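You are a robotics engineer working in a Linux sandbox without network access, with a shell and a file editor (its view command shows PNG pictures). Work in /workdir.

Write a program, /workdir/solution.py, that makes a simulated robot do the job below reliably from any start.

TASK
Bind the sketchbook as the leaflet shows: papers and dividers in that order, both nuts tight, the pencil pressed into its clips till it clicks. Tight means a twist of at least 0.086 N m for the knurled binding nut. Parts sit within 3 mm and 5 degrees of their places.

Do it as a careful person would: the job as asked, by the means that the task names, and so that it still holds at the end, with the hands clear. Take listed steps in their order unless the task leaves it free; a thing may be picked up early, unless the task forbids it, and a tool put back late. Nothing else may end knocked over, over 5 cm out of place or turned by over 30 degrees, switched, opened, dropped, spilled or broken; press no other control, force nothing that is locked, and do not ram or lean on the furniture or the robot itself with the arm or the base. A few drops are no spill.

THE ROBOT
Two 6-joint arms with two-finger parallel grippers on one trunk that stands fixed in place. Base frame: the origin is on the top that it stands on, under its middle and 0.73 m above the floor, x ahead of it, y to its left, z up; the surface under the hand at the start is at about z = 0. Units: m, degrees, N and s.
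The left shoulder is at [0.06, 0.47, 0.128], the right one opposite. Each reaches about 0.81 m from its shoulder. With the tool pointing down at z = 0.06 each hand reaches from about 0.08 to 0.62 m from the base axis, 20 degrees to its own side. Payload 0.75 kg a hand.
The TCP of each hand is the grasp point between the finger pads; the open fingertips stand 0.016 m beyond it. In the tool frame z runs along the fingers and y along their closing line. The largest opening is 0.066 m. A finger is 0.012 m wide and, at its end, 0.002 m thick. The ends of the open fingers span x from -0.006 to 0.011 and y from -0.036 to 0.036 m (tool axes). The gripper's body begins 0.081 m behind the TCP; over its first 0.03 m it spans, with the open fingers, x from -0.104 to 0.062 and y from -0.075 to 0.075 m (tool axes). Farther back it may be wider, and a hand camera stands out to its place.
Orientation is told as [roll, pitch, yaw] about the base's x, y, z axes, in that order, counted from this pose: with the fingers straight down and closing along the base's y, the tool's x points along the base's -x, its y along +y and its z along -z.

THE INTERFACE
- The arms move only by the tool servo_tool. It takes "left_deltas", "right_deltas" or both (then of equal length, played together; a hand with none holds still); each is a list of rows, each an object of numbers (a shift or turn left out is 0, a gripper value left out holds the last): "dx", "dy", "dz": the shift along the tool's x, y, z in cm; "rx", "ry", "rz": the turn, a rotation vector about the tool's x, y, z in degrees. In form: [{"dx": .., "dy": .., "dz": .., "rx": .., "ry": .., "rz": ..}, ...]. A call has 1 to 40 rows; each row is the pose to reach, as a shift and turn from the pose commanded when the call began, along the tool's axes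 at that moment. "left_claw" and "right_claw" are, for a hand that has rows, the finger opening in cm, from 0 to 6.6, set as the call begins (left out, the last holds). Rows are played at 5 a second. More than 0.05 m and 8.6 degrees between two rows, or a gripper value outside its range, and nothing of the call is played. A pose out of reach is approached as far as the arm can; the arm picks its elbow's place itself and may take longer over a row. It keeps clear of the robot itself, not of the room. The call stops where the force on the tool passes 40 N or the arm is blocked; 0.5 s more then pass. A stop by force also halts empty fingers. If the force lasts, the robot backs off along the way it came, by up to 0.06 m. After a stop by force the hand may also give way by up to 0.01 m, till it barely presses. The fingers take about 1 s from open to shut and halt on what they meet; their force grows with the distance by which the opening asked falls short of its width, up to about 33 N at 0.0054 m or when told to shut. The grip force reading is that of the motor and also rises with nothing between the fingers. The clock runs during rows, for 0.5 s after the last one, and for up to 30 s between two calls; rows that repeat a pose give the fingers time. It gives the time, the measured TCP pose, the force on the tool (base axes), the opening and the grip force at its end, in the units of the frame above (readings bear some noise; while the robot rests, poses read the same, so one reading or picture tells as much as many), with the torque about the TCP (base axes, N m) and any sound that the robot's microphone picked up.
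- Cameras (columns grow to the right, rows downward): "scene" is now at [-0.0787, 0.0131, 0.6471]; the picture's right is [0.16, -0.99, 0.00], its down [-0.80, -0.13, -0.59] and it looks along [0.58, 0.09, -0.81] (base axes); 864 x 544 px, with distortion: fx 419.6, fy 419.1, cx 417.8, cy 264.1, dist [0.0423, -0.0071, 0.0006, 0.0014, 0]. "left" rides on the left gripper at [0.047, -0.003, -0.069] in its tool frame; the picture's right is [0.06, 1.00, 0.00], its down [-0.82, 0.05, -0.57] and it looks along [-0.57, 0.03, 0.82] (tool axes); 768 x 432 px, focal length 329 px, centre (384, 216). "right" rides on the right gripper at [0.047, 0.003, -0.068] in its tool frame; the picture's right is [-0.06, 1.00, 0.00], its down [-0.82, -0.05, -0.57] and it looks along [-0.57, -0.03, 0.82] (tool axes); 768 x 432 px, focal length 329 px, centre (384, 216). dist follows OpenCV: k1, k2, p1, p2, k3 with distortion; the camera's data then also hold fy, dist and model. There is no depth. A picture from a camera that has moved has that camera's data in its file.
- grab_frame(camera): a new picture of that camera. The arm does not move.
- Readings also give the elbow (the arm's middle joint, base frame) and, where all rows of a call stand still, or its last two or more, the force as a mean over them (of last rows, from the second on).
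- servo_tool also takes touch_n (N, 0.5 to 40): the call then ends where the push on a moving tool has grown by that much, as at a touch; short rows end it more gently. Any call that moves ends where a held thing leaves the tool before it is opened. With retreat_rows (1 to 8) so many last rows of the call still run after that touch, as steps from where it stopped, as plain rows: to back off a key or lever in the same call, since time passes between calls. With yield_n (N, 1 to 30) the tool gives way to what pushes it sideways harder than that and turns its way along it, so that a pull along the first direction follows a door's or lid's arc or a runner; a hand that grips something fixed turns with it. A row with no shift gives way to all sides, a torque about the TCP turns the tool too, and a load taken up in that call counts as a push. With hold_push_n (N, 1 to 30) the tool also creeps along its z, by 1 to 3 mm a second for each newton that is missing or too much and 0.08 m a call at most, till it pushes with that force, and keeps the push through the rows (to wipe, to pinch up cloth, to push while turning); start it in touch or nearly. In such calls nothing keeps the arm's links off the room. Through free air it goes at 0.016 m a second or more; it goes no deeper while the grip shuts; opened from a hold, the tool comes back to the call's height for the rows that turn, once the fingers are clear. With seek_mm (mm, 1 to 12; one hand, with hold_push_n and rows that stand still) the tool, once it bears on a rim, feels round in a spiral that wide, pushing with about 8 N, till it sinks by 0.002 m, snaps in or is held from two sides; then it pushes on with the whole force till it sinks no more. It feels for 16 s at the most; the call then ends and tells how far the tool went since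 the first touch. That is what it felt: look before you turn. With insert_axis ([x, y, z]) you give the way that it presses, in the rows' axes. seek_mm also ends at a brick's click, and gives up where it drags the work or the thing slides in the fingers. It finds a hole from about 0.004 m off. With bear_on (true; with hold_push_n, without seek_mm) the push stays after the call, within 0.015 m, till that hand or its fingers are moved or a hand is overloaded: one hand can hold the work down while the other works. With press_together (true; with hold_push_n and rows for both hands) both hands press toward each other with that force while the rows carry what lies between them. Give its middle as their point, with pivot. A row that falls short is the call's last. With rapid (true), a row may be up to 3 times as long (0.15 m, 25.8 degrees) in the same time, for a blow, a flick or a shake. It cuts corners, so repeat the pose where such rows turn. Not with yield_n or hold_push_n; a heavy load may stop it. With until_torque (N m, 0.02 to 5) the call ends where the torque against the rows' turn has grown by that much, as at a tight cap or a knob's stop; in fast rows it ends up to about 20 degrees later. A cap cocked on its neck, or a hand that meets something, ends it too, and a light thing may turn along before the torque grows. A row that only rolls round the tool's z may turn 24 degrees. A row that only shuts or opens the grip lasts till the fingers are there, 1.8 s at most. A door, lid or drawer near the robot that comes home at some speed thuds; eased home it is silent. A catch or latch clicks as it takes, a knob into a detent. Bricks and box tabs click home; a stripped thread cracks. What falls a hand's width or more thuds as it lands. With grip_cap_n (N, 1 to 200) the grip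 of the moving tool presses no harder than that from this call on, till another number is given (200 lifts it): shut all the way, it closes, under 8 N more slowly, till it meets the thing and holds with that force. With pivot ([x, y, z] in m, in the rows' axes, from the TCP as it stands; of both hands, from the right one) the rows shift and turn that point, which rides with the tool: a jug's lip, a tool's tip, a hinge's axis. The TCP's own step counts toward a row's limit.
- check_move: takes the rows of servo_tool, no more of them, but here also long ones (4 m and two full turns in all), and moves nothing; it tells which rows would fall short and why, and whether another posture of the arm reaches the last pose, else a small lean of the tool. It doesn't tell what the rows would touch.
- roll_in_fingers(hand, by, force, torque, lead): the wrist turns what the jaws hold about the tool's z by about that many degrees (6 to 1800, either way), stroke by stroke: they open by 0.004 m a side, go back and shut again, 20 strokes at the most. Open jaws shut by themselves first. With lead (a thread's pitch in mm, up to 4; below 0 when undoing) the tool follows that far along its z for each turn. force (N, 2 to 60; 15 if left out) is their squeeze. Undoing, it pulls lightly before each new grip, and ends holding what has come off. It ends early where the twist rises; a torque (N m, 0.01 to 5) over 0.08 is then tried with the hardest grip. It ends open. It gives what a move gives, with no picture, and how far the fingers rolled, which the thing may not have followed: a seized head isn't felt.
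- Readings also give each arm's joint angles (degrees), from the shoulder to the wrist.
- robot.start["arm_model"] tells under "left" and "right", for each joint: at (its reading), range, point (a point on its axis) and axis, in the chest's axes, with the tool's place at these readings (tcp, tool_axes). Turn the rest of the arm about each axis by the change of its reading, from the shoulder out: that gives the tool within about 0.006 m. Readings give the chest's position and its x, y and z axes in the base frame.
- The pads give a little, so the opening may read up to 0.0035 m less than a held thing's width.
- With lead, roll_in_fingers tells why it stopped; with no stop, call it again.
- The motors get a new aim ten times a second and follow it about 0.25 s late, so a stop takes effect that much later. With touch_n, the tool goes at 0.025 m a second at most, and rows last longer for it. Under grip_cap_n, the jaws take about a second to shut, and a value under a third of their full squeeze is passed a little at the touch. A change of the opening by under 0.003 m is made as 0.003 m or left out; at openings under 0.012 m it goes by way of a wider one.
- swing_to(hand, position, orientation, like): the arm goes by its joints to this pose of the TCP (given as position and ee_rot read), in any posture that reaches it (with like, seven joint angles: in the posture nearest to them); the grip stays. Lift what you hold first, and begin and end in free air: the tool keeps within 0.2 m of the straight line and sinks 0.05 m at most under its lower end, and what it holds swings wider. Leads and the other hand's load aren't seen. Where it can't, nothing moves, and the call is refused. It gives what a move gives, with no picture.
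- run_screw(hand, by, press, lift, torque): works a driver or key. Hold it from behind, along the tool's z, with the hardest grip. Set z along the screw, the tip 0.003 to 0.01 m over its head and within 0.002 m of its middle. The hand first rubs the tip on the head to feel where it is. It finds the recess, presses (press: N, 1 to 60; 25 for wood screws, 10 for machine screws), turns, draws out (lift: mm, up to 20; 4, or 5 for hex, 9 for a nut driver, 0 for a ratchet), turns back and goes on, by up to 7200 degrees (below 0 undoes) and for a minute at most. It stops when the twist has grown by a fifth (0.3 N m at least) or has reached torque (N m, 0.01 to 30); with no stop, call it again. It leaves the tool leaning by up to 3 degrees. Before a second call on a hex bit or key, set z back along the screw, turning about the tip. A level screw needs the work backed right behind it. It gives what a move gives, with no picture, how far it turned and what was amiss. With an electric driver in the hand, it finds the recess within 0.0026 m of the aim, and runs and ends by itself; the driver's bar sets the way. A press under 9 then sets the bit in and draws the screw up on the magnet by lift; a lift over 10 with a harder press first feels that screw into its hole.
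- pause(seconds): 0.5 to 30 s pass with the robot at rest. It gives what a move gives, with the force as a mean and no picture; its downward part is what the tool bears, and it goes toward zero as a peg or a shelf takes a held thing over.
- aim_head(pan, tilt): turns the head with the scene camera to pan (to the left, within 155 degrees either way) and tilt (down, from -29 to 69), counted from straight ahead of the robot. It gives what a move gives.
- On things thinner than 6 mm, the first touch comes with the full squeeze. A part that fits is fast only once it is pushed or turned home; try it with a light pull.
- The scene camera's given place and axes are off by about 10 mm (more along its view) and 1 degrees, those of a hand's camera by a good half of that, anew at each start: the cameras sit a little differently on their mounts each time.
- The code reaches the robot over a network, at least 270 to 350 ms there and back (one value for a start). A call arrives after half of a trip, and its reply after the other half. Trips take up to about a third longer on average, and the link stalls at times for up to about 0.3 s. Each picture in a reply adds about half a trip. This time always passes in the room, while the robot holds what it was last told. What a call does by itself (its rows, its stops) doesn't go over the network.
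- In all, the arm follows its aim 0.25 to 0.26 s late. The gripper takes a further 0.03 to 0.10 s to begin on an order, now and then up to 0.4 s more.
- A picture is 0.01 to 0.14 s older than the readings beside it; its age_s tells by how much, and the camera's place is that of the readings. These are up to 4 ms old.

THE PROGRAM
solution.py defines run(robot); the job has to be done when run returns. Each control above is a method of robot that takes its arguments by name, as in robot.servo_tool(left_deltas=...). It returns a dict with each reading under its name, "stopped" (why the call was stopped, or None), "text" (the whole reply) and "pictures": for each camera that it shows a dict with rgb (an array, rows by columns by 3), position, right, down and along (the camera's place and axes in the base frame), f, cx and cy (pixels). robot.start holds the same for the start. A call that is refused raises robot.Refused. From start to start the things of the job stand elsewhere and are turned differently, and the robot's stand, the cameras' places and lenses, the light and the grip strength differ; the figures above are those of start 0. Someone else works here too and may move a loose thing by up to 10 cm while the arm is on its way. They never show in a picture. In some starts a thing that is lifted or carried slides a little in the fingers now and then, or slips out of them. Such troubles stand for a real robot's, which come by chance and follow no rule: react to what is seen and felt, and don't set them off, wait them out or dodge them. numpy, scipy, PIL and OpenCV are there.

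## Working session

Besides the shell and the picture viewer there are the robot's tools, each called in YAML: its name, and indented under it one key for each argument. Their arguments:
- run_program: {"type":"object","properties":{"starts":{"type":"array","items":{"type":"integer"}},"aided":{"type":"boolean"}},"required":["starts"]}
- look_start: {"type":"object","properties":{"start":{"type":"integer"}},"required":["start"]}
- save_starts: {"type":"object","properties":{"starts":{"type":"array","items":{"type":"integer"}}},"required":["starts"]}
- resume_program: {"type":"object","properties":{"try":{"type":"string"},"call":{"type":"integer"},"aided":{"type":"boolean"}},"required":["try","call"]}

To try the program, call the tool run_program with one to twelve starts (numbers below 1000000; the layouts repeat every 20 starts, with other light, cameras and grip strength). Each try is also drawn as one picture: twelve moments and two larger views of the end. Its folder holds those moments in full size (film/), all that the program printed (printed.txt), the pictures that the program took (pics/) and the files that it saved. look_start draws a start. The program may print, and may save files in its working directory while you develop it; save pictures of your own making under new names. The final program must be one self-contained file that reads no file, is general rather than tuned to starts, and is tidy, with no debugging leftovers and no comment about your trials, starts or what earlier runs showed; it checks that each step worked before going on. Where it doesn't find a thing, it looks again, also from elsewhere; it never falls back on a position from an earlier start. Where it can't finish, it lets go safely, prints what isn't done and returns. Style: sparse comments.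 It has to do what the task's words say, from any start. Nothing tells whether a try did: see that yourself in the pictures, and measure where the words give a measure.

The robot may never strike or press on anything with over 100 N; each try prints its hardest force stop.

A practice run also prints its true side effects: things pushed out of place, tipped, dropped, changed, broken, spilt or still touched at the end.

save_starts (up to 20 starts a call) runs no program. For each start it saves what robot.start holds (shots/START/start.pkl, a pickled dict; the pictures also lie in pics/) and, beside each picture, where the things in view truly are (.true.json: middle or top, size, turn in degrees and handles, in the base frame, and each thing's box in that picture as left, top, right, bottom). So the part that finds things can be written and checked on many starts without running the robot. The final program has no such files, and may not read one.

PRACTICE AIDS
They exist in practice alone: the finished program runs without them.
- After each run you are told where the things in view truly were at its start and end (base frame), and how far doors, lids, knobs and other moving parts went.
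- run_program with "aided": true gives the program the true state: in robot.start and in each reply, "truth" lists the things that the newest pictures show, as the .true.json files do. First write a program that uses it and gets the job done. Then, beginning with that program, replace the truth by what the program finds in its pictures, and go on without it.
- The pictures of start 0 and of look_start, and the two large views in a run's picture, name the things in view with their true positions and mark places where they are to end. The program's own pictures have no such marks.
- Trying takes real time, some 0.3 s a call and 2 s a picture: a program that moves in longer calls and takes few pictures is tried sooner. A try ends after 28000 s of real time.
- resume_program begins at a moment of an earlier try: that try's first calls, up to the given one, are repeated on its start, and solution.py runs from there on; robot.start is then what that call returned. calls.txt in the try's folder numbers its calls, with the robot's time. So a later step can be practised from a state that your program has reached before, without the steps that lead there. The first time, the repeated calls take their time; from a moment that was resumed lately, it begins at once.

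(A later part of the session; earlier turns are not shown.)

View /workdir/v/a.png

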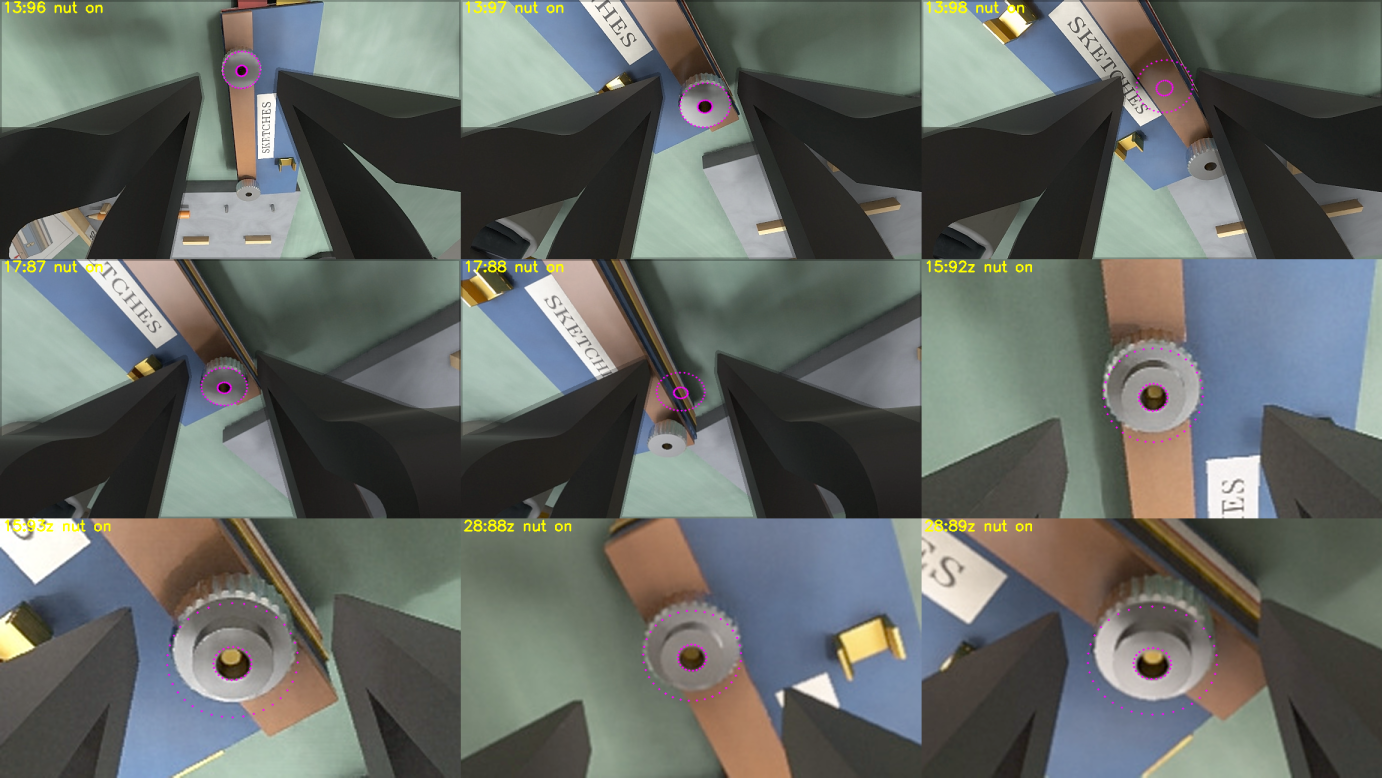

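```bash
cd /workdir && for s in 15 28 27 39 31; do echo "=== $s"; awk '/MARK stacking the spine/{f=1} /MARK fitting the right/{f=0} f' runs/040_start$s/log.txt | grep -v sightings | cut -c6-125 | head -75; done
```

```text
=== 15
 9.1m #58 MARK stacking the spine strip call 261
 9.9m #62   inspect 0.67 [206.1 172.0 26.5] 0.00 0.00
10.0m #63   inspect 0.61 [206.8 172.0 26.5] 0.00 0.00
10.0m #64   grip [-60.0 0.00] 0.00 0.00
10.1m #64   take 0.59 0.71 [0.31 -0.62 -0.04 0.01 0.02 -1.89]
10.2m #65   at [0.84 1.39 0.40 0.06 -0.20 -0.21]
10.2m #65   seized nut 19.60 21.60
10.4m #65   nut held 0.96 [0.43 0.17 9.97] 1.26
10.4m #66   posts [0.98 0.55] 0.85 [0.97 1.22 -0.18 -0.26 -0.52 -0.02]
10.6m #67   sunk [-0.32 -0.14 -4.35]
11.0m #67   wiggled [0.49 -1.58 -5.67]
11.2m #67   nut on 0.61 0.80 [212.6 84.6 51.3]
11.2m #68 MARK fitting the left nut call 298
11.8m #72   inspect 0.57 [384.6 92.8 4.50] 180.00 0.00
11.9m #73   inspect 0.63 [384.6 92.8 4.50] 180.00 0.00
12.0m #74   grip [-45.0 0.00] 0.00 0.00
12.0m #74   take 0.62 0.72 [-0.17 0.53 -0.16 -0.01 0.03 -1.86]
12.2m #75   at [0.81 0.35 -0.75 -0.09 0.28 0.19]
12.3m #75   seized nut 19.70 22.30
12.5m #75   turned 0.00 0.00 180.00 [2.04 0.04 -0.07 -0.25 -0.00 0.53]
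12.8m #77   inspect 0.74 [116.7 200.0 8.50] 0.00 0.00
12.9m #78   inspect 0.73 [116.7 200.7 8.50] 0.00 0.00
12.9m #79   grip [-75.0 0.00] 0.00 0.00
12.9m #79   take 0.54 0.47 [0.54 -0.11 -0.11 0.01 0.00 -0.85]
13.1m #80   at [1.06 0.54 -0.17 -0.19 0.01 0.08]
13.1m #80   seized nut 19.60 22.20
13.3m #80   nut held 0.65 [-0.57 -0.03 10.7] 15.69
13.3m #81   posts [0.00 0.98] 0.96 [-3.18 1.28 -0.63 0.15 -0.05 0.80]
13.6m #82   sunk [0.27 -0.86 0.29]
14.2m #82   wiggled [1.70 -2.37 -5.63]
14.4m #82   nut on 0.48 0.72 [208.9 -23.0 49.6]
=== 28
 8.9m #58 MARK stacking the spine strip call 271
 9.7m #62   inspect 0.71 [237.8 76.4 26.5] 0.00 0.00
 9.8m #63   inspect 0.65 [237.8 76.4 26.5] 0.00 0.00
 9.8m #64   grip [-75.0 0.00] 0.01 0.00
 9.9m #64   take 0.62 0.75 [-0.60 -0.14 -0.05 0.00 -0.02 -3.08]
10.0m #65   at [0.03 1.02 -0.09 0.43 0.18 0.02]
10.0m #65   seized nut 19.80 22.00
10.1m #65   nut held 0.98 [0.54 0.13 10.3] 0.51
10.1m #66   posts [0.95 0.67] 0.84 [-0.19 1.96 0.10 -0.06 -0.01 -0.12]
10.5m #67   sunk [-0.06 -0.64 -5.04]
10.7m #67   nut on 0.69 0.88 [194.5 73.4 53.0]
10.7m #68 MARK fitting the left nut call 310
11.4m #72   inspect 0.74 [294.8 21.5 8.50] 0.00 0.00
11.5m #73   inspect 0.70 [294.8 21.5 8.50] 0.00 0.00
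11.5m #74   grip [-60.0 0.00] 0.00 0.00
11.5m #74   take 0.44 0.48 [0.96 -1.29 0.01 0.01 -0.01 1.76]
11.6m #75   at [0.20 -0.24 0.03 0.04 -0.04 -0.04]
11.7m #75   seized nut 20.10 22.40
11.8m #75   nut held 0.67 [-0.51 -0.07 10.5] 1.51
11.8m #76   posts [0.00 0.99] 0.94 [0.49 0.32 -0.14 0.14 0.05 0.66]
12.0m #77   sunk [0.06 0.04 -5.23]
12.1m #77   nut on 0.55 0.47 [191.0 -33.9 48.5]
12.1m #78 PRINT fitting the right nut: the nut does not sit on its post
12.3m #78   nut on 0.57 0.63 [190.6 -35.2 50.3]
=== 27
10.7m #63 MARK stacking the spine strip call 272
11.4m #67   inspect 0.80 [197.9 80.2 8.50] 0.00 0.00
11.5m #68   inspect 0.79 [198.6 80.2 8.50] 0.00 0.00
11.5m #69   grip [-15.0 0.00] 0.05 0.00
11.7m #69   take 0.70 0.81 [0.01 -0.28 -0.21 -0.01 0.01 -0.86]
12.1m #70   at [0.07 0.50 0.20 0.33 -0.14 -0.28]
12.2m #70   seized nut 19.60 33.10
12.4m #70   nut held 0.98 [0.40 0.19 10.5] 1.91
12.4m #71   posts [0.97 0.79] 0.92 [-0.55 -1.15 -0.45 -0.25 0.44 0.01]
12.7m #72   sunk [-0.87 -0.45 -4.68]
12.9m #72   nut on 0.71 0.87 [195.8 18.9 53.3]
12.9m #73 MARK fitting the left nut call 306
13.4m #77   inspect 0.80 [505.4 114.4 8.50] 0.00 0.00
13.5m #78   inspect 0.79 [505.4 114.4 8.50] 0.00 0.00
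13.5m #79   grip [-165.0 12.0] 1.25 0.07
13.7m #79   take 0.86 0.83 [0.10 -1.58 -0.19 0.01 -0.02 -2.03]
14.1m #80   at [-9.70 -1.57 -1.94 -0.09 2.08 1.62]
14.1m #80   seized nut 0.00 25.90
14.1m #80 PRINT fitting the right nut: the fingers missed the nut
14.4m #80   nut on 0.24 0.47 [194.9 -85.0 52.7]
15.0m #85   inspect 0.49 [176.7 -58.9 28.3] 90.00 -165.00
15.1m #86   inspect 0.42 [174.2 -73.5 10.3] 90.00 -90.00
15.3m #87   inspect 0.33 [176.7 -56.1 28.3] 90.00 180.00
15.5m #88   inspect 0.36 [176.7 -56.1 28.3] 90.00 180.00
15.5m #89   grip [360.0 -25.0] 2.66 0.03
15.7m #89   take 0.14 0.22 [2.41 -3.60 0.09 0.01 -0.00 1.47]
15.7m #90 PRINT fitting the right nut: the nut is not where it was
16.3m #94   inspect 0.77 [498.5 112.3 8.50] 0.00 0.00
16.4m #95   inspect 0.63 [498.5 112.3 8.50] 0.00 0.00
16.4m #96   grip [-180.0 0.00] 1.48 0.14
16.6m #96   take 0.76 0.82 [-0.19 -0.67 -0.11 0.01 -0.08 0.32]
16.8m #97   at [-3.14 -2.24 0.44 0.01 0.58 -0.11]
16.9m #97   seized nut 19.40 33.20
16.9m #97 PRINT fitting the right nut: the left arm cannot reach [ 0.2  -0.1   0.09]
17.2m #97   nut on 0.23 0.48 [195.2 -84.6 54.2]
17.8m #102   inspect 0.55 [178.4 -57.7 28.3] 90.00 0.00
17.9m #103   inspect 0.39 [175.0 -73.7 10.3] 90.00 -90.00
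18.1m #104   inspect 0.36 [179.2 -55.4 28.3] 90.00 180.00
18.4m #105   inspect 0.38 [179.2 -55.4 28.3] 90.00 0.00
18.4m #106   grip [0.00 25.0] 3.99 0.17
18.6m #106   take 0.56 0.55 [0.47 -1.81 0.11 -0.01 0.03 2.63]
22.2m #107   at [-2.36 2.04 -13.6 1.25 -0.42 -0.91]
22.6m #107   seized nut 0.00 25.40
22.6m #107 PRINT fitting the right nut: the fingers missed the nut
23.1m #107   nut on 0.17 0.47 [195.5 -92.8 51.0]
23.7m #112   inspect 0.78 [499.4 116.2 8.50] 0.00 0.00
23.8m #113   inspect 0.65 [499.4 116.2 8.50] 0.00 0.00
23.8m #114   grip [-180.0 0.00] 1.58 0.15
23.9m #114   take 0.77 0.88 [-0.19 -1.30 -0.09 0.02 -0.04 1.64]
24.2m #115   at [-1.79 -1.21 0.33 -0.70 0.48 0.39]
24.3m #115   seized nut 19.40 33.40
24.3m #115 PRINT fitting the right nut: the left arm cannot reach [ 0.2  -0.1   0.09]
24.7m #115 PRINT not done: fitting the right nut, running the left nut down, running the right nut down, tightening the 
Tue Dec 29 10:29:58 2026 Tue Dec 29 10:54:39 2026
=== 39
 8.3m #56 MARK stacking the spine strip call 253
 8.9m #60   inspect 0.80 [109.6 121.0 8.50] 0.00 0.00
 9.0m #61   inspect 0.80 [109.6 121.0 8.50] 0.00 0.00
 9.0m #62   grip [-75.0 0.00] 0.01 0.00
 9.1m #62   take 0.68 0.78 [-0.32 -0.70 -0.03 0.06 0.01 1.78]
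 9.2m #63   at [-0.84 -0.14 -0.44 0.13 0.22 0.07]
 9.2m #63   seized nut 19.40 26.20
 9.4m #63   nut held 0.93 [-0.20 0.13 10.8] 0.45
 9.4m #64   posts [0.97 0.71] 0.93 [-0.62 2.53 0.80 0.03 0.49 0.12]
 9.7m #65   sunk [0.88 1.24 -1.77]
10.1m #65   wiggled [2.53 1.81 -2.07]
12.6m #65   sought [1.45 -8.79 -8.13] None
12.8m #65   nut on 0.68 0.93 [246.6 64.4 51.7]
12.8m #66 PRINT fitting the left nut: the nut does not sit on its post
12.9m #66   nut on 0.68 0.83 [246.8 64.5 51.9]
13.5m #71   inspect 0.51 [228.5 33.3 46.3] 90.00 180.00
13.6m #72   inspect 0.39 [231.5 28.7 28.3] 90.00 180.00
13.8m #73   inspect 0.32 [228.0 29.4 28.3] 90.00 180.00
14.0m #74   inspect 0.34 [228.0 29.4 28.3] 90.00 180.00
14.0m #75   grip [180.0 25.0] 2.55 0.02
14.3m #75   take 0.52 0.50 [-0.67 -1.19 0.01 -0.01 -0.00 1.83]
18.4m #76   at [-1.54 9.25 -22.9 0.72 3.08 2.67]
18.8m #76   seized nut 0.00 20.40
18.8m #76 PRINT fitting the left nut: the fingers missed the nut
19.1m #76   nut on 0.18 0.42 [254.7 64.3 51.6]
19.6m #81   inspect 0.38 [262.8 15.0 46.3] 90.00 180.00
19.7m #82   inspect 0.31 [257.8 5.32 10.3] 90.00 -90.00
19.8m #83   inspect 0.30 [247.3 3.43 28.3] 90.00 0.00
20.1m #84   inspect 0.31 [244.5 -5.67 28.3] 90.00 180.00
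20.2m #85   inspect 0.50 [244.2 -19.7 28.3] 90.00 180.00
20.3m #86   inspect 0.34 [247.7 -22.5 28.3] 90.00 0.00
20.5m #87   inspect 0.31 [244.2 -22.5 28.3] 90.00 180.00
20.7m #88   inspect 0.33 [244.2 -22.5 28.3] 90.00 180.00
20.7m #89   grip [360.0 -25.0] 2.56 0.02
20.8m #89   take 0.01 0.33 [2.78 -7.85 -0.01 -0.00 0.01 -0.28]
20.8m #90 PRINT fitting the left nut: the nut is not where it was
21.5m #94   inspect 0.34 [262.4 15.0 46.3] 90.00 180.00
21.6m #95   inspect 0.32 [257.7 7.18 10.3] 90.00 -90.00
21.7m #96   inspect 0.28 [247.3 3.10 28.3] 90.00 0.00
22.0m #97   inspect 0.35 [245.2 -6.00 28.3] 90.00 180.00
22.0m #98   grip [180.0 25.0] 2.45 0.01
22.2m #98   take 0.55 0.57 [-1.01 -3.00 -0.02 0.01 0.00 -2.11]
26.8m #99   at [-0.59 5.45 -15.2 0.58 1.98 1.16]
27.3m #99   seized nut 0.00 18.80
27.3m #99 PRINT fitting the left nut: the fingers missed the nut
28.4m #99   nut on -0.02 0.43 [255.1 64.5 53.9]
29.1m #104   inspect 0.56 [251.9 -35.5 28.3] 90.00 180.00
29.2m #105   inspect 0.36 [252.6 -49.5 28.3] 90.00 180.00
29.4m #106   inspect 0.35 [251.9 -50.9 28.3] 90.00 180.00
29.7m #107   inspect 0.37 [251.9 -48.1 28.3] 90.00 180.00
29.8m #108   inspect 0.36 [269.6 -6.88 10.3] 90.00 -90.00
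29.9m #109   inspect 0.27 [273.9 13.5 28.3] 90.00 180.00
30.1m #110   inspect 0.29 [262.2 12.4 10.3] 90.00 90.00
30.3m #111   inspect 0.21 [275.2 15.1 28.3] 90.00 180.00
30.5m #112   inspect 0.32 [489.5 188.6 28.3] 90.00 -15.00
30.6m #113   inspect 0.22 [490.5 182.6 10.3] 90.00 -90.00
30.8m #114   inspect 0.16 [488.4 170.7 10.3] 90.00 -120.00
30.9m #115   inspect 0.34 [445.9 123.8 10.9] 51.50 -75.00
31.0m #116   inspect 0.36 [446.6 123.8 10.9] 51.50 -60.00
31.2m #117   inspect 0.40 [446.6 123.8 10.9] 51.50 -60.00
31.4m #118   inspect 0.46 [446.6 123.8 10.9] 51.50 -60.00
31.4m #119   grip [120.0 25.0] 3.63 0.08
31.5m #119   take 0.53 0.72 [-0.93 -1.53 -0.03 0.01 -0.04 -7.45]
31.9m #120   at [-4.82 -1.90 0.09 -0.14 1.18 0.18]
32.0m #120   seized nut 20.10 25.80
32.4m #120   turned 25.00 35.00 -51.50 [0.33 1.86 -0.97 0.05 -0.01 -0.05]
32.5m #122   inspect 0.81 [122.2 202.2 8.50] 0.00 0.00
32.6m #123   inspect 0.79 [122.9 201.5 8.50] 0.00 0.00
32.6m #124   grip [-75.0 0.00] 0.00 0.00
32.7m #124   take 0.71 0.78 [-0.64 -0.14 -0.07 0.06 0.03 1.71]
32.8m #125   at [-0.07 0.15 0.32 -0.08 0.01 0.03]
32.9m #125   seized nut 19.40 26.40
33.0m #125   nut held 0.87 [-0.32 0.15 10.2] 0.62
33.0m #126   posts [0.23 0.42] 0.35 [-2.13 2.21 0.28 -0.30 -0.08 -10.2]
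33.0m #127 PRINT fitting the left nut: the posts are not where they were
=== 31
 9.1m #60 MARK stacking the spine strip call 257
 9.9m #64   inspect 0.76 [123.5 184.1 8.50] 0.00 0.00
10.0m #65   inspect 0.79 [123.5 184.1 8.50] 0.00 0.00
10.0m #66   grip [-75.0 0.00] 0.00 0.00
10.1m #66   take 0.72 0.86 [0.30 0.16 -0.42 0.04 -0.01 2.26]
10.2m #67   at [-0.30 0.60 0.37 0.14 -0.12 -0.23]
10.2m #67   seized nut 19.40 33.00
10.4m #67   nut held 0.98 [0.25 0.14 10.2] 1.06
10.4m #68   posts [0.99 0.73] 0.84 [-0.21 2.65 0.75 0.34 -0.12 -0.06]
10.6m #69   sunk [-0.41 -0.42 -5.02]
10.8m #69   nut on 0.66 0.85 [259.9 99.2 53.0]
10.8m #70 MARK fitting the left nut call 294
11.4m #74   inspect 0.76 [273.0 195.9 26.5] 0.00 0.00
11.5m #75   inspect 0.67 [273.0 195.9 26.5] 0.00 0.00
11.5m #76   grip [-60.0 0.00] 0.01 0.00
11.6m #76   take 0.09 0.14 [4.33 4.41 0.00 -0.01 0.00 -0.02]
11.6m #77 PRINT fitting the right nut: the nut is not where it was
12.2m #81   inspect 0.77 [226.6 239.8 26.5] 0.00 0.00
12.3m #82   inspect 0.73 [227.3 239.8 26.5] 0.00 0.00
12.4m #83   grip [-60.0 0.00] 0.00 0.00
12.4m #83   take 0.61 0.79 [-0.71 -1.10 -0.28 0.03 0.02 -1.86]
12.5m #84   at [0.33 0.51 -0.29 0.19 0.34 0.31]
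12.6m #84   seized nut 19.40 33.10
12.7m #84   nut held 0.94 [0.64 0.05 11.0] 2.33
12.7m #85   posts [0.00 0.97] 0.86 [-0.36 0.85 0.71 -0.05 0.18 0.33]
13.0m #86   sunk [0.11 -0.49 -4.49]
13.5m #86   wiggled [1.85 -0.12 -4.85]
13.7m #86   nut on 0.63 0.93 [264.2 -12.8 52.4]
```

```bash
cd /workdir && ls && wc -l src/*.py dev/*.py && cat dev/build.sh && ls runs | tail -20
```

```text
dev
pics
runs
shots
solution.py
src
start0
v
   102 src/a_geom.py
   248 src/b_view.py
   130 src/c_parts.py
   123 src/c_small.py
   308 src/d_arm.py
   221 src/e_job.py
   130 src/f_leaves.py
   347 src/g_nuts.py
   128 src/h_pencil.py
    40 src/z_main.py
    13 dev/a1.py
    22 dev/a2.py
    10 dev/a3.py
    82 dev/arm1.py
    38 dev/base0.py
    21 dev/col.py
    80 dev/dbg.py
    39 dev/e1.py
    44 dev/e2.py
    36 dev/e3.py
    45 dev/e4.py
    21 dev/e5.py
    16 dev/e6.py
     4 dev/ed.py
    87 dev/fing.py
    22 dev/k1.py
    15 dev/k2.py
     6 dev/k3.py
    33 dev/kin0.py
    45 dev/lib.py
     9 dev/mont.py
     5 dev/res.py
    11 dev/show.py
    16 dev/show2.py
    39 dev/t1.py
     7 dev/t10.py
     7 dev/t11.py
    20 dev/t12.py
     8 dev/t13.py
     7 dev/t14.py
    17 dev/t15.py
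    14 dev/t16.py
    22 dev/t17.py
    13 dev/t18.py
    14 dev/t19.py
    28 dev/t2.py
    12 dev/t20.py
    10 dev/t21.py
    31 dev/t3.py
    35 dev/t4.py
    21 dev/t5.py
    38 dev/t6.py
     6 dev/t7.py
    12 dev/t8.py
    14 dev/t9.py
     7 dev/tr.py
    82 dev/x1.py
    34 dev/x2.py
    18 dev/x3.py
    26 dev/x4.py
    30 dev/x5.py
     9 dev/x6.py
    22 dev/x7.py
     3 dev/x8.py
    47 dev/x9.py
  3150 total
cd /workdir; cat src/*.py dev/dbg.py $1 > solution.py; python -c "import ast;ast.parse(open('solution.py').read())"
033_start1
034_start1
035_start1
036_start1
037_start1
038_start1
039_start11
039_start6
040_start12
040_start13
040_start15
040_start16
040_start17
040_start27
040_start28
040_start30
040_start31
040_start34
040_start38
040_start39
```

```bash
cd /workdir && cat src/a_geom.py src/b_view.py
```

```text
"""Binds the sketchbook: stacks the leaves on the posts, tightens both nuts, clips the pencil in."""
from contextlib import suppress

import cv2
import numpy as np
from scipy.ndimage import gaussian_filter1d
from scipy.spatial.transform import Rotation

MM = 0.001
DEG = np.pi / 180
EX, EY, EZ = np.eye(3)
DOWN = np.diag([-1.0, 1.0, -1.0])


class Trouble(Exception):
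    pass


def rot(vec):
    return cv2.Rodrigues(np.asarray(vec, float).reshape(3, 1))[0]


def rotvec(R):
    return Rotation.from_matrix(R).as_rotvec()


def frame(p=(0, 0, 0), R=np.eye(3)):
    T = np.eye(4)
    T[:3, :3], T[:3, 3] = R, p
    return T


def flat(p, yaw):
    return frame(p, rot(EZ * yaw))


def inv(T):
    return frame(-T[:3, :3].T @ T[:3, 3], T[:3, :3].T)


def apply(T, pts):
    return np.asarray(pts, float) @ T[:3, :3].T + T[:3, 3]


def shifted(T, d):
    return frame(T[:3, 3] + d, T[:3, :3])


def gap(A, B):
    """Shift and turn, in the parent's axes, that take frame A to frame B."""
    return np.r_[B[:3, 3] - A[:3, 3], rotvec(B[:3, :3] @ A[:3, :3].T)]


def nudged(T, d):
    return frame(T[:3, 3] + d[:3], rot(d[3:]) @ T[:3, :3])


def yaw_of(T):
    return np.arctan2(T[1, 0], T[0, 0])


def tilt_of(T):
    return np.arccos(np.clip(T[2, 2], -1, 1))


def wrap(a):
    return (a + np.pi) % (2 * np.pi) - np.pi


def unit(v):
    return v / np.maximum(np.linalg.norm(v, axis=-1, keepdims=True), 1e-12)


def norm(v):
    return float(np.linalg.norm(v))


def hand_down(p, yaw, lean=0.0):
    """A tool pose; a positive lean lowers the gripper's long side, a negative one the camera's side."""
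    return frame(p, rot(EZ * yaw) @ rot(EY * lean) @ DOWN)


def backed(T, d):
    return T @ frame(-EZ * d)


def level(T, z):
    return flat([*T[:2, 3], z], yaw_of(T))


def turned(T, really=True):
    return T @ flat([0, 0, 0], np.pi * really)


def raised(T, z):
    return shifted(T, EZ * max(0, z - T[2, 3]))


def check(good, otherwise):
    if not good:
        raise Trouble(otherwise)


# Colours are log(R/G), log(B/G) and log brightness, with the table top as the reference.
TABLE = np.array([-0.19, -0.11, 0.0])
HUES = {'blue': (-0.28, 0.35), 'brown': (0.26, -0.46), 'orange': (0.52, -0.60), 'red': (0.93, -0.10),
        'yellow': (0.17, -1.10), 'walnut': (0.36, -0.28), 'brass': (0.14, -0.85), 'table': (-0.19, -0.11)}
GAMMA = 2.2


def sample(img, uv):
    shape = uv.shape[:-1]
    uv = uv.astype(np.float32).reshape(shape[0], -1, 2)
    out = cv2.remap(img, uv, None, cv2.INTER_LINEAR, borderMode=cv2.BORDER_REPLICATE)
    return out.reshape(shape + img.shape[2:])


def step(x, width):
    return 0.5 + 0.5 * np.tanh(x / width)


def given_pose(pic):
    return frame(pic['position'], Rotation.from_matrix(np.c_[pic['right'], pic['down'], pic['along']]).as_matrix())


class View:
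    """A picture with the camera's pose and a mask of the pixels that nothing of the robot hides."""

    def __init__(self, pic, pose):
        self.rgb = pic['rgb'].astype(np.float32)
        self.pose = pose
        self.focal = np.array([pic['f'], pic.get('fy', pic['f'])])
        self.centre = np.array([pic['cx'], pic['cy']]) - 0.5
        self.dist = np.array(pic.get('dist', np.zeros(5)), float)
        self.free = np.zeros(self.rgb.shape[:2], np.float32)
        self.free[3:-3, 3:-3] = 1
        log = np.log(cv2.GaussianBlur(self.rgb, (0, 0), 1.0) + 6)
        tone = np.dstack([log[..., 0] - log[..., 1], log[..., 2] - log[..., 1], log.mean(2)])
        few = tone[::3, ::3].reshape(-1, 3)
        green = few[(few[:, 0] < -0.09) & (few[:, 1] < -0.02) & (few[:, 1] > -0.3) & (few[:, 2] > 3.9)]
        table = np.median(green, 0) if len(green) > 300 else TABLE + [0, 0, 4.8]
        self.tone = (tone - table + TABLE).astype(np.float32)
        self.maps = {}

    @property
    def eye(self):
        return self.pose[:3, 3]

    def pixel(self, pts):
        c = (np.asarray(pts, float) - self.eye) @ self.pose[:3, :3]
        xy = np.clip(c[..., :2] / np.maximum(c[..., 2:], 1e-3), -2.5, 2.5)
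        if self.dist.any():
            k1, k2, p1, p2, k3 = self.dist
            x, y = xy[..., 0], xy[..., 1]
            r2 = x * x + y * y
            near = np.minimum(r2, 2.5)
            k = 1 + near * (k1 + near * (k2 + near * k3))
            xy = np.stack([x * k + 2 * p1 * x * y + p2 * (r2 + 2 * x * x), y * k + p1 * (r2 + 2 * y * y) + 2 * p2 * x * y], -1)
        return xy * self.focal + self.centre

    def hide(self, pts, margin=3, flat=False):
        """Masks the convex hull of these points, or of these pixels if flat."""
        uv = pts if flat else self.pixel(pts)
        hull = cv2.convexHull(np.round(uv).astype(np.int32))
        cv2.fillConvexPoly(self.free, hull, 0)
        cv2.polylines(self.free, [hull], True, 0, 2 * margin + 1)

    def shows(self, pts):
        return sample(self.free, self.pixel(pts)) > 0.99

    def likeness(self, colour):
        if colour not in self.maps:
            a, b, light = self.tone.transpose(2, 0, 1)
            if colour in HUES:
                size = np.hypot(*HUES[colour])
                ca, cb = np.array(HUES[colour]) / size
                along, across = (a * ca + b * cb) / size, np.abs(a * cb - b * ca)
                glare = step(cv2.blur(self.rgb.max(2), (3, 3)) - 244, 4)
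                like = step(along * (1 + glare) - 0.55, 0.12) * step(1.8 - along, 0.2) * step(0.06 + 0.11 * size - across, 0.035)
            else:
                like = step(0.11 - np.hypot(a, b - 0.01), 0.03)
                if colour == 'white':
                    like = like * step(light - 0.2, 0.1)
                elif colour == 'black':
                    like = like * step(-0.62 - light, 0.12)
            self.maps[colour] = like.astype(np.float32)
        return self.maps[colour]

    def grain(self):
        """The direction of edges, as cosine and sine of twice its angle, and their strength from 0 to 1."""
        if 'grain' not in self.maps:
            log = np.log(cv2.GaussianBlur(self.rgb, (0, 0), 0.8) + 12)
            log = 2 * log - log.mean(2, keepdims=True)
            gx, gy = (cv2.Sobel(log, -1, *order, scale=1 / 8) for order in ((1, 0), (0, 1)))
            grain = np.dstack([(gx * gx - gy * gy).sum(2), 2 * (gx * gy).sum(2), (gx * gx + gy * gy).sum(2)])
            grain = cv2.GaussianBlur(grain, (0, 0), 0.8)
            grain /= grain[..., 2:] + 4 * np.median(grain[self.free > 0, 2]) + 3e-4
            self.maps['grain'] = grain * self.free[..., None]
        return self.maps['grain']

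    def ground(self, uv, z):
        """Where the ray through a pixel of an undistorted picture meets the level plane at z."""
        ray = self.pose[:3, :3] @ np.r_[(uv - self.centre) / self.focal, 1]
        return self.eye + ray * (z - self.eye[2]) / min(ray[2], -1e-3)

    def plan(self, img, middle, half, res):
        """The picture laid out on the level plane through middle: rows along y, columns along x."""
        xs, ys = (np.arange(-round(h / res), round(h / res) + 1) * res for h in half)
        grid = np.stack(np.broadcast_arrays(xs[None], ys[:, None], 0.0), -1) + middle
        uv = self.pixel(grid)
        return sample(img, uv), (sample(self.free, uv) > 0.99).astype(np.float32), grid

    def edges(self, img, uv, normal, reach, falling):
        """Offsets and strengths of the three clearest edges along each normal."""
        s = np.arange(-reach - 2.5, reach + 2.6, 0.5)
        at = uv[:, None] + s[None, :, None] * normal[:, None]
        side = (normal[:, ::-1] * [1, -1])[:, None]
        profile = sum(sample(img, at + t * side) for t in (-1.5, 0, 1.5)) / 3
        if not falling:
            level = profile.mean(axis=(1, 2), keepdims=True) + 8
            profile = (profile / level) ** GAMMA * level / GAMMA
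        slope = gaussian_filter1d(profile, 1.7, axis=1, order=1, mode='nearest') * 2
        slope = np.maximum(-slope, 0) if falling else np.linalg.norm(slope.reshape(*at.shape[:2], -1), axis=2)
        a, b, c = slope[:, 3:-5], slope[:, 4:-4], slope[:, 5:-3]
        peaks = np.where((b > a) & (b >= c) & (sample(self.free, at)[:, 4:-4] > 0.99), b, 0)
        offsets = s[4:-4] + 0.25 * (a - c) / np.minimum(a - 2 * b + c, -1e-9)
        best = np.argsort(-peaks, axis=1)[:, :3]
        return np.take_along_axis(offsets, best, 1), np.take_along_axis(peaks, best, 1)


def line(a, b, out, gauge=3 * MM):
    """Rows of point, tangent and outward direction along a straight edge."""
    a, b = np.array(a, float), np.array(b, float)
    n = max(2, int(norm(b - a) / gauge))
    t = (np.arange(n)[:, None] + 0.5) / n
    return np.hstack([a + t * (b - a), np.tile(np.r_[unit(b - a), out], (n, 1))])


def ring(centre, radius, n, start=0.0, sweep=2 * np.pi):
    t = start + (np.arange(n) + 0.5) / max(n, 1) * sweep
    out = np.c_[np.cos(t), np.sin(t), np.zeros(n)]
    return np.hstack([centre + radius * out, np.cross(EZ, out), out])


def rod(a, b, radius, eye, gauge=2 * MM):
    a, b = np.array(a, float), np.array(b, float)
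    side = unit(np.cross(b - a, eye - a))
    return np.vstack([line(a + s * radius * side, b + s * radius * side, s * side, gauge) for s in (1, -1)])


def lathe(centre, profile, eye, gauge):
    """The outline, seen from above, of an upright turned body; profile lists radius and height from the bottom up."""
    eye = eye - centre
    far, azimuth = max(norm(eye[:2]), 1e-6), np.arctan2(eye[1], eye[0])
    walls = list(zip(profile, profile[1:]))
    limits = [np.arccos(np.clip((r - (r - r1) / (z1 - z) * (eye[2] - z)) / far, -1, 1)) for (r, z), (r1, z1) in walls]
    rows = []
    for side in (1, -1):
        for ((r, z), (r1, z1)), limit in zip(walls, limits):
            out = np.array([np.cos(azimuth + side * limit), np.sin(azimuth + side * limit), 0])
            if 0 < limit < np.pi:
                rows.append(line(centre + r * out + EZ * z, centre + r1 * out + EZ * z1, out, gauge))
        for (r, z), a, b in zip(profile, [0] + limits, limits + [np.pi]):
            rows.append(ring(centre + EZ * z, r, max(0, round((b - a) * r / gauge * 2)), azimuth + side * a, side * (b - a)))
    return np.vstack(rows)


def prism(corners, low, high, eye, rims=True):
    """The outline of an upright prism, with the top rims of the walls that face the eye."""
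    edges = []
    for a, b in zip(corners, np.roll(corners, -1, axis=0)):
        out = unit(np.array([b[1] - a[1], a[0] - b[0], 0]))
        facing = out[:2] @ (eye[:2] - a)
        wall = facing * (high - low) / max(norm(eye - [*(a + b) / 2, high]) ** 2, 1e-9)
        edges.append(line([*a, low if facing > 0 else high], [*b, low if facing > 0 else high], out))
        if rims and wall > 0.012:
            edges.append(line([*a, high], [*b, high], out))
    return np.vstack(edges)


class Fit:
    def __init__(self, pose, info, hits, seen):
        self.pose, self.info, self.hits, self.seen = pose, info, hits, seen
        self.share = hits / max(seen, 1)


def fit(view, shape, pose, spread, reaches, colour=None, prior=None):
    """Moves a thing's pose till its edges lie on those of the picture or of a colour's region.

    spread gives the standard deviations of the prior pose: three shifts and three turns in base axes.
    """
    prior = pose if prior is None else prior
    stiff = np.diag(1 / np.asarray(spread, float) ** 2)
    img, faint = (view.likeness(colour), 0.04) if colour else (view.rgb, 1.5)
    info, hits, seen = np.zeros((6, 6)), 0, 0
    for reach in reaches:
        rows = shape(apply(inv(pose), view.eye))
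        rows = rows[view.shows(apply(pose, rows[:, :3]))] if len(rows) else rows
        if len(rows) < 4:
            return Fit(pose, info, 0, 0)
        pts = apply(pose, rows[:, :3])
        uv = view.pixel(pts)
        normal = unit(view.pixel(pts + 1e-4 * rows[:, 3:6] @ pose[:3, :3].T) - uv)[:, ::-1] * [1, -1]
        outward = view.pixel(pts + 1e-4 * rows[:, 6:9] @ pose[:3, :3].T) - uv
        normal *= np.where((normal * outward).sum(1) < 0, -1, 1)[:, None]
        offsets, strength = view.edges(img, uv, normal, reach, colour is not None)
        clear = strength > np.maximum(faint, 0.2 * strength[:, :1])
        for scale in np.array([0.6, 0.4, 0.25, 0.2]) * reach:
            pts = apply(pose, rows[:, :3])
            now = view.pixel(pts)
            miss = offsets - ((now - uv) * normal).sum(1)[:, None]
            pick = np.argmax(np.where(clear, np.sqrt(strength) / (1 + (miss / scale) ** 2), -1), 1)[:, None]
            miss, found, power = (np.take_along_axis(x, pick, 1)[:, 0] for x in (miss, clear, strength))
            J = np.stack([((view.pixel(pts + 1e-5 * e) - now) * normal).sum(1) / 1e-5 for e in np.eye(3)], 1)
            J = np.hstack([J, np.cross(pts - pose[:3, 3], J)])
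            w = found * np.minimum(1, power / (3 * faint)) / (1 + (miss / scale) ** 2) ** 2 / max(0.7, reach / 4) ** 2
            info = J.T @ (J * w[:, None])
            pose = nudged(pose, np.linalg.solve(info + stiff, J.T @ (w * miss) + stiff @ gap(pose, prior)))
        hits, seen = int((found & (np.abs(miss) < max(0.9, reach / 4))).sum()), len(rows)
    return Fit(pose, info, hits, seen)


def spread(across, height, tilt, yaw):
    return np.array([across * MM, across * MM, height * MM, tilt * DEG, tilt * DEG, yaw * DEG])


def find_bar(view, colour, size, middle, half, yaws, res=1.5 * MM, allowed=None):
    """Best match of a coloured rectangle on a level plane: its score from 0 to 1 and its pose."""
    length, width = size
    pad = length / 2 + 10 * MM
    like, free, grid = view.plan(view.likeness(colour), middle, np.add(half, pad), res)
    n = int(pad / res)
    y, x = np.mgrid[-n:n + 1, -n:n + 1] * res
    best = (0.0, flat(middle, yaws[0]))
    for yaw in yaws:
        u, v = x * np.cos(yaw) + y * np.sin(yaw), y * np.cos(yaw) - x * np.sin(yaw)
        beyond = np.maximum(np.abs(u) - length / 2, np.abs(v) - width / 2)
        score = 1
        for band, value in (((beyond < 0) & (beyond > -9 * MM), like), ((beyond > MM) & (beyond < 8 * MM), 1 - like)):
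            band = (band / band.sum()).astype(np.float32)
            shown = cv2.matchTemplate(free, band, cv2.TM_CCORR)
            score = score * cv2.matchTemplate(value * free, band, cv2.TM_CCORR) / np.maximum(shown, 0.45)
        places = grid[n:-n, n:-n]
        if allowed:
            score = score * allowed(places)
        k = np.unravel_index(np.argmax(score), score.shape)
        if score[k] > best[0]:
            best = (float(score[k]), flat(places[k], yaw))
    return best
```

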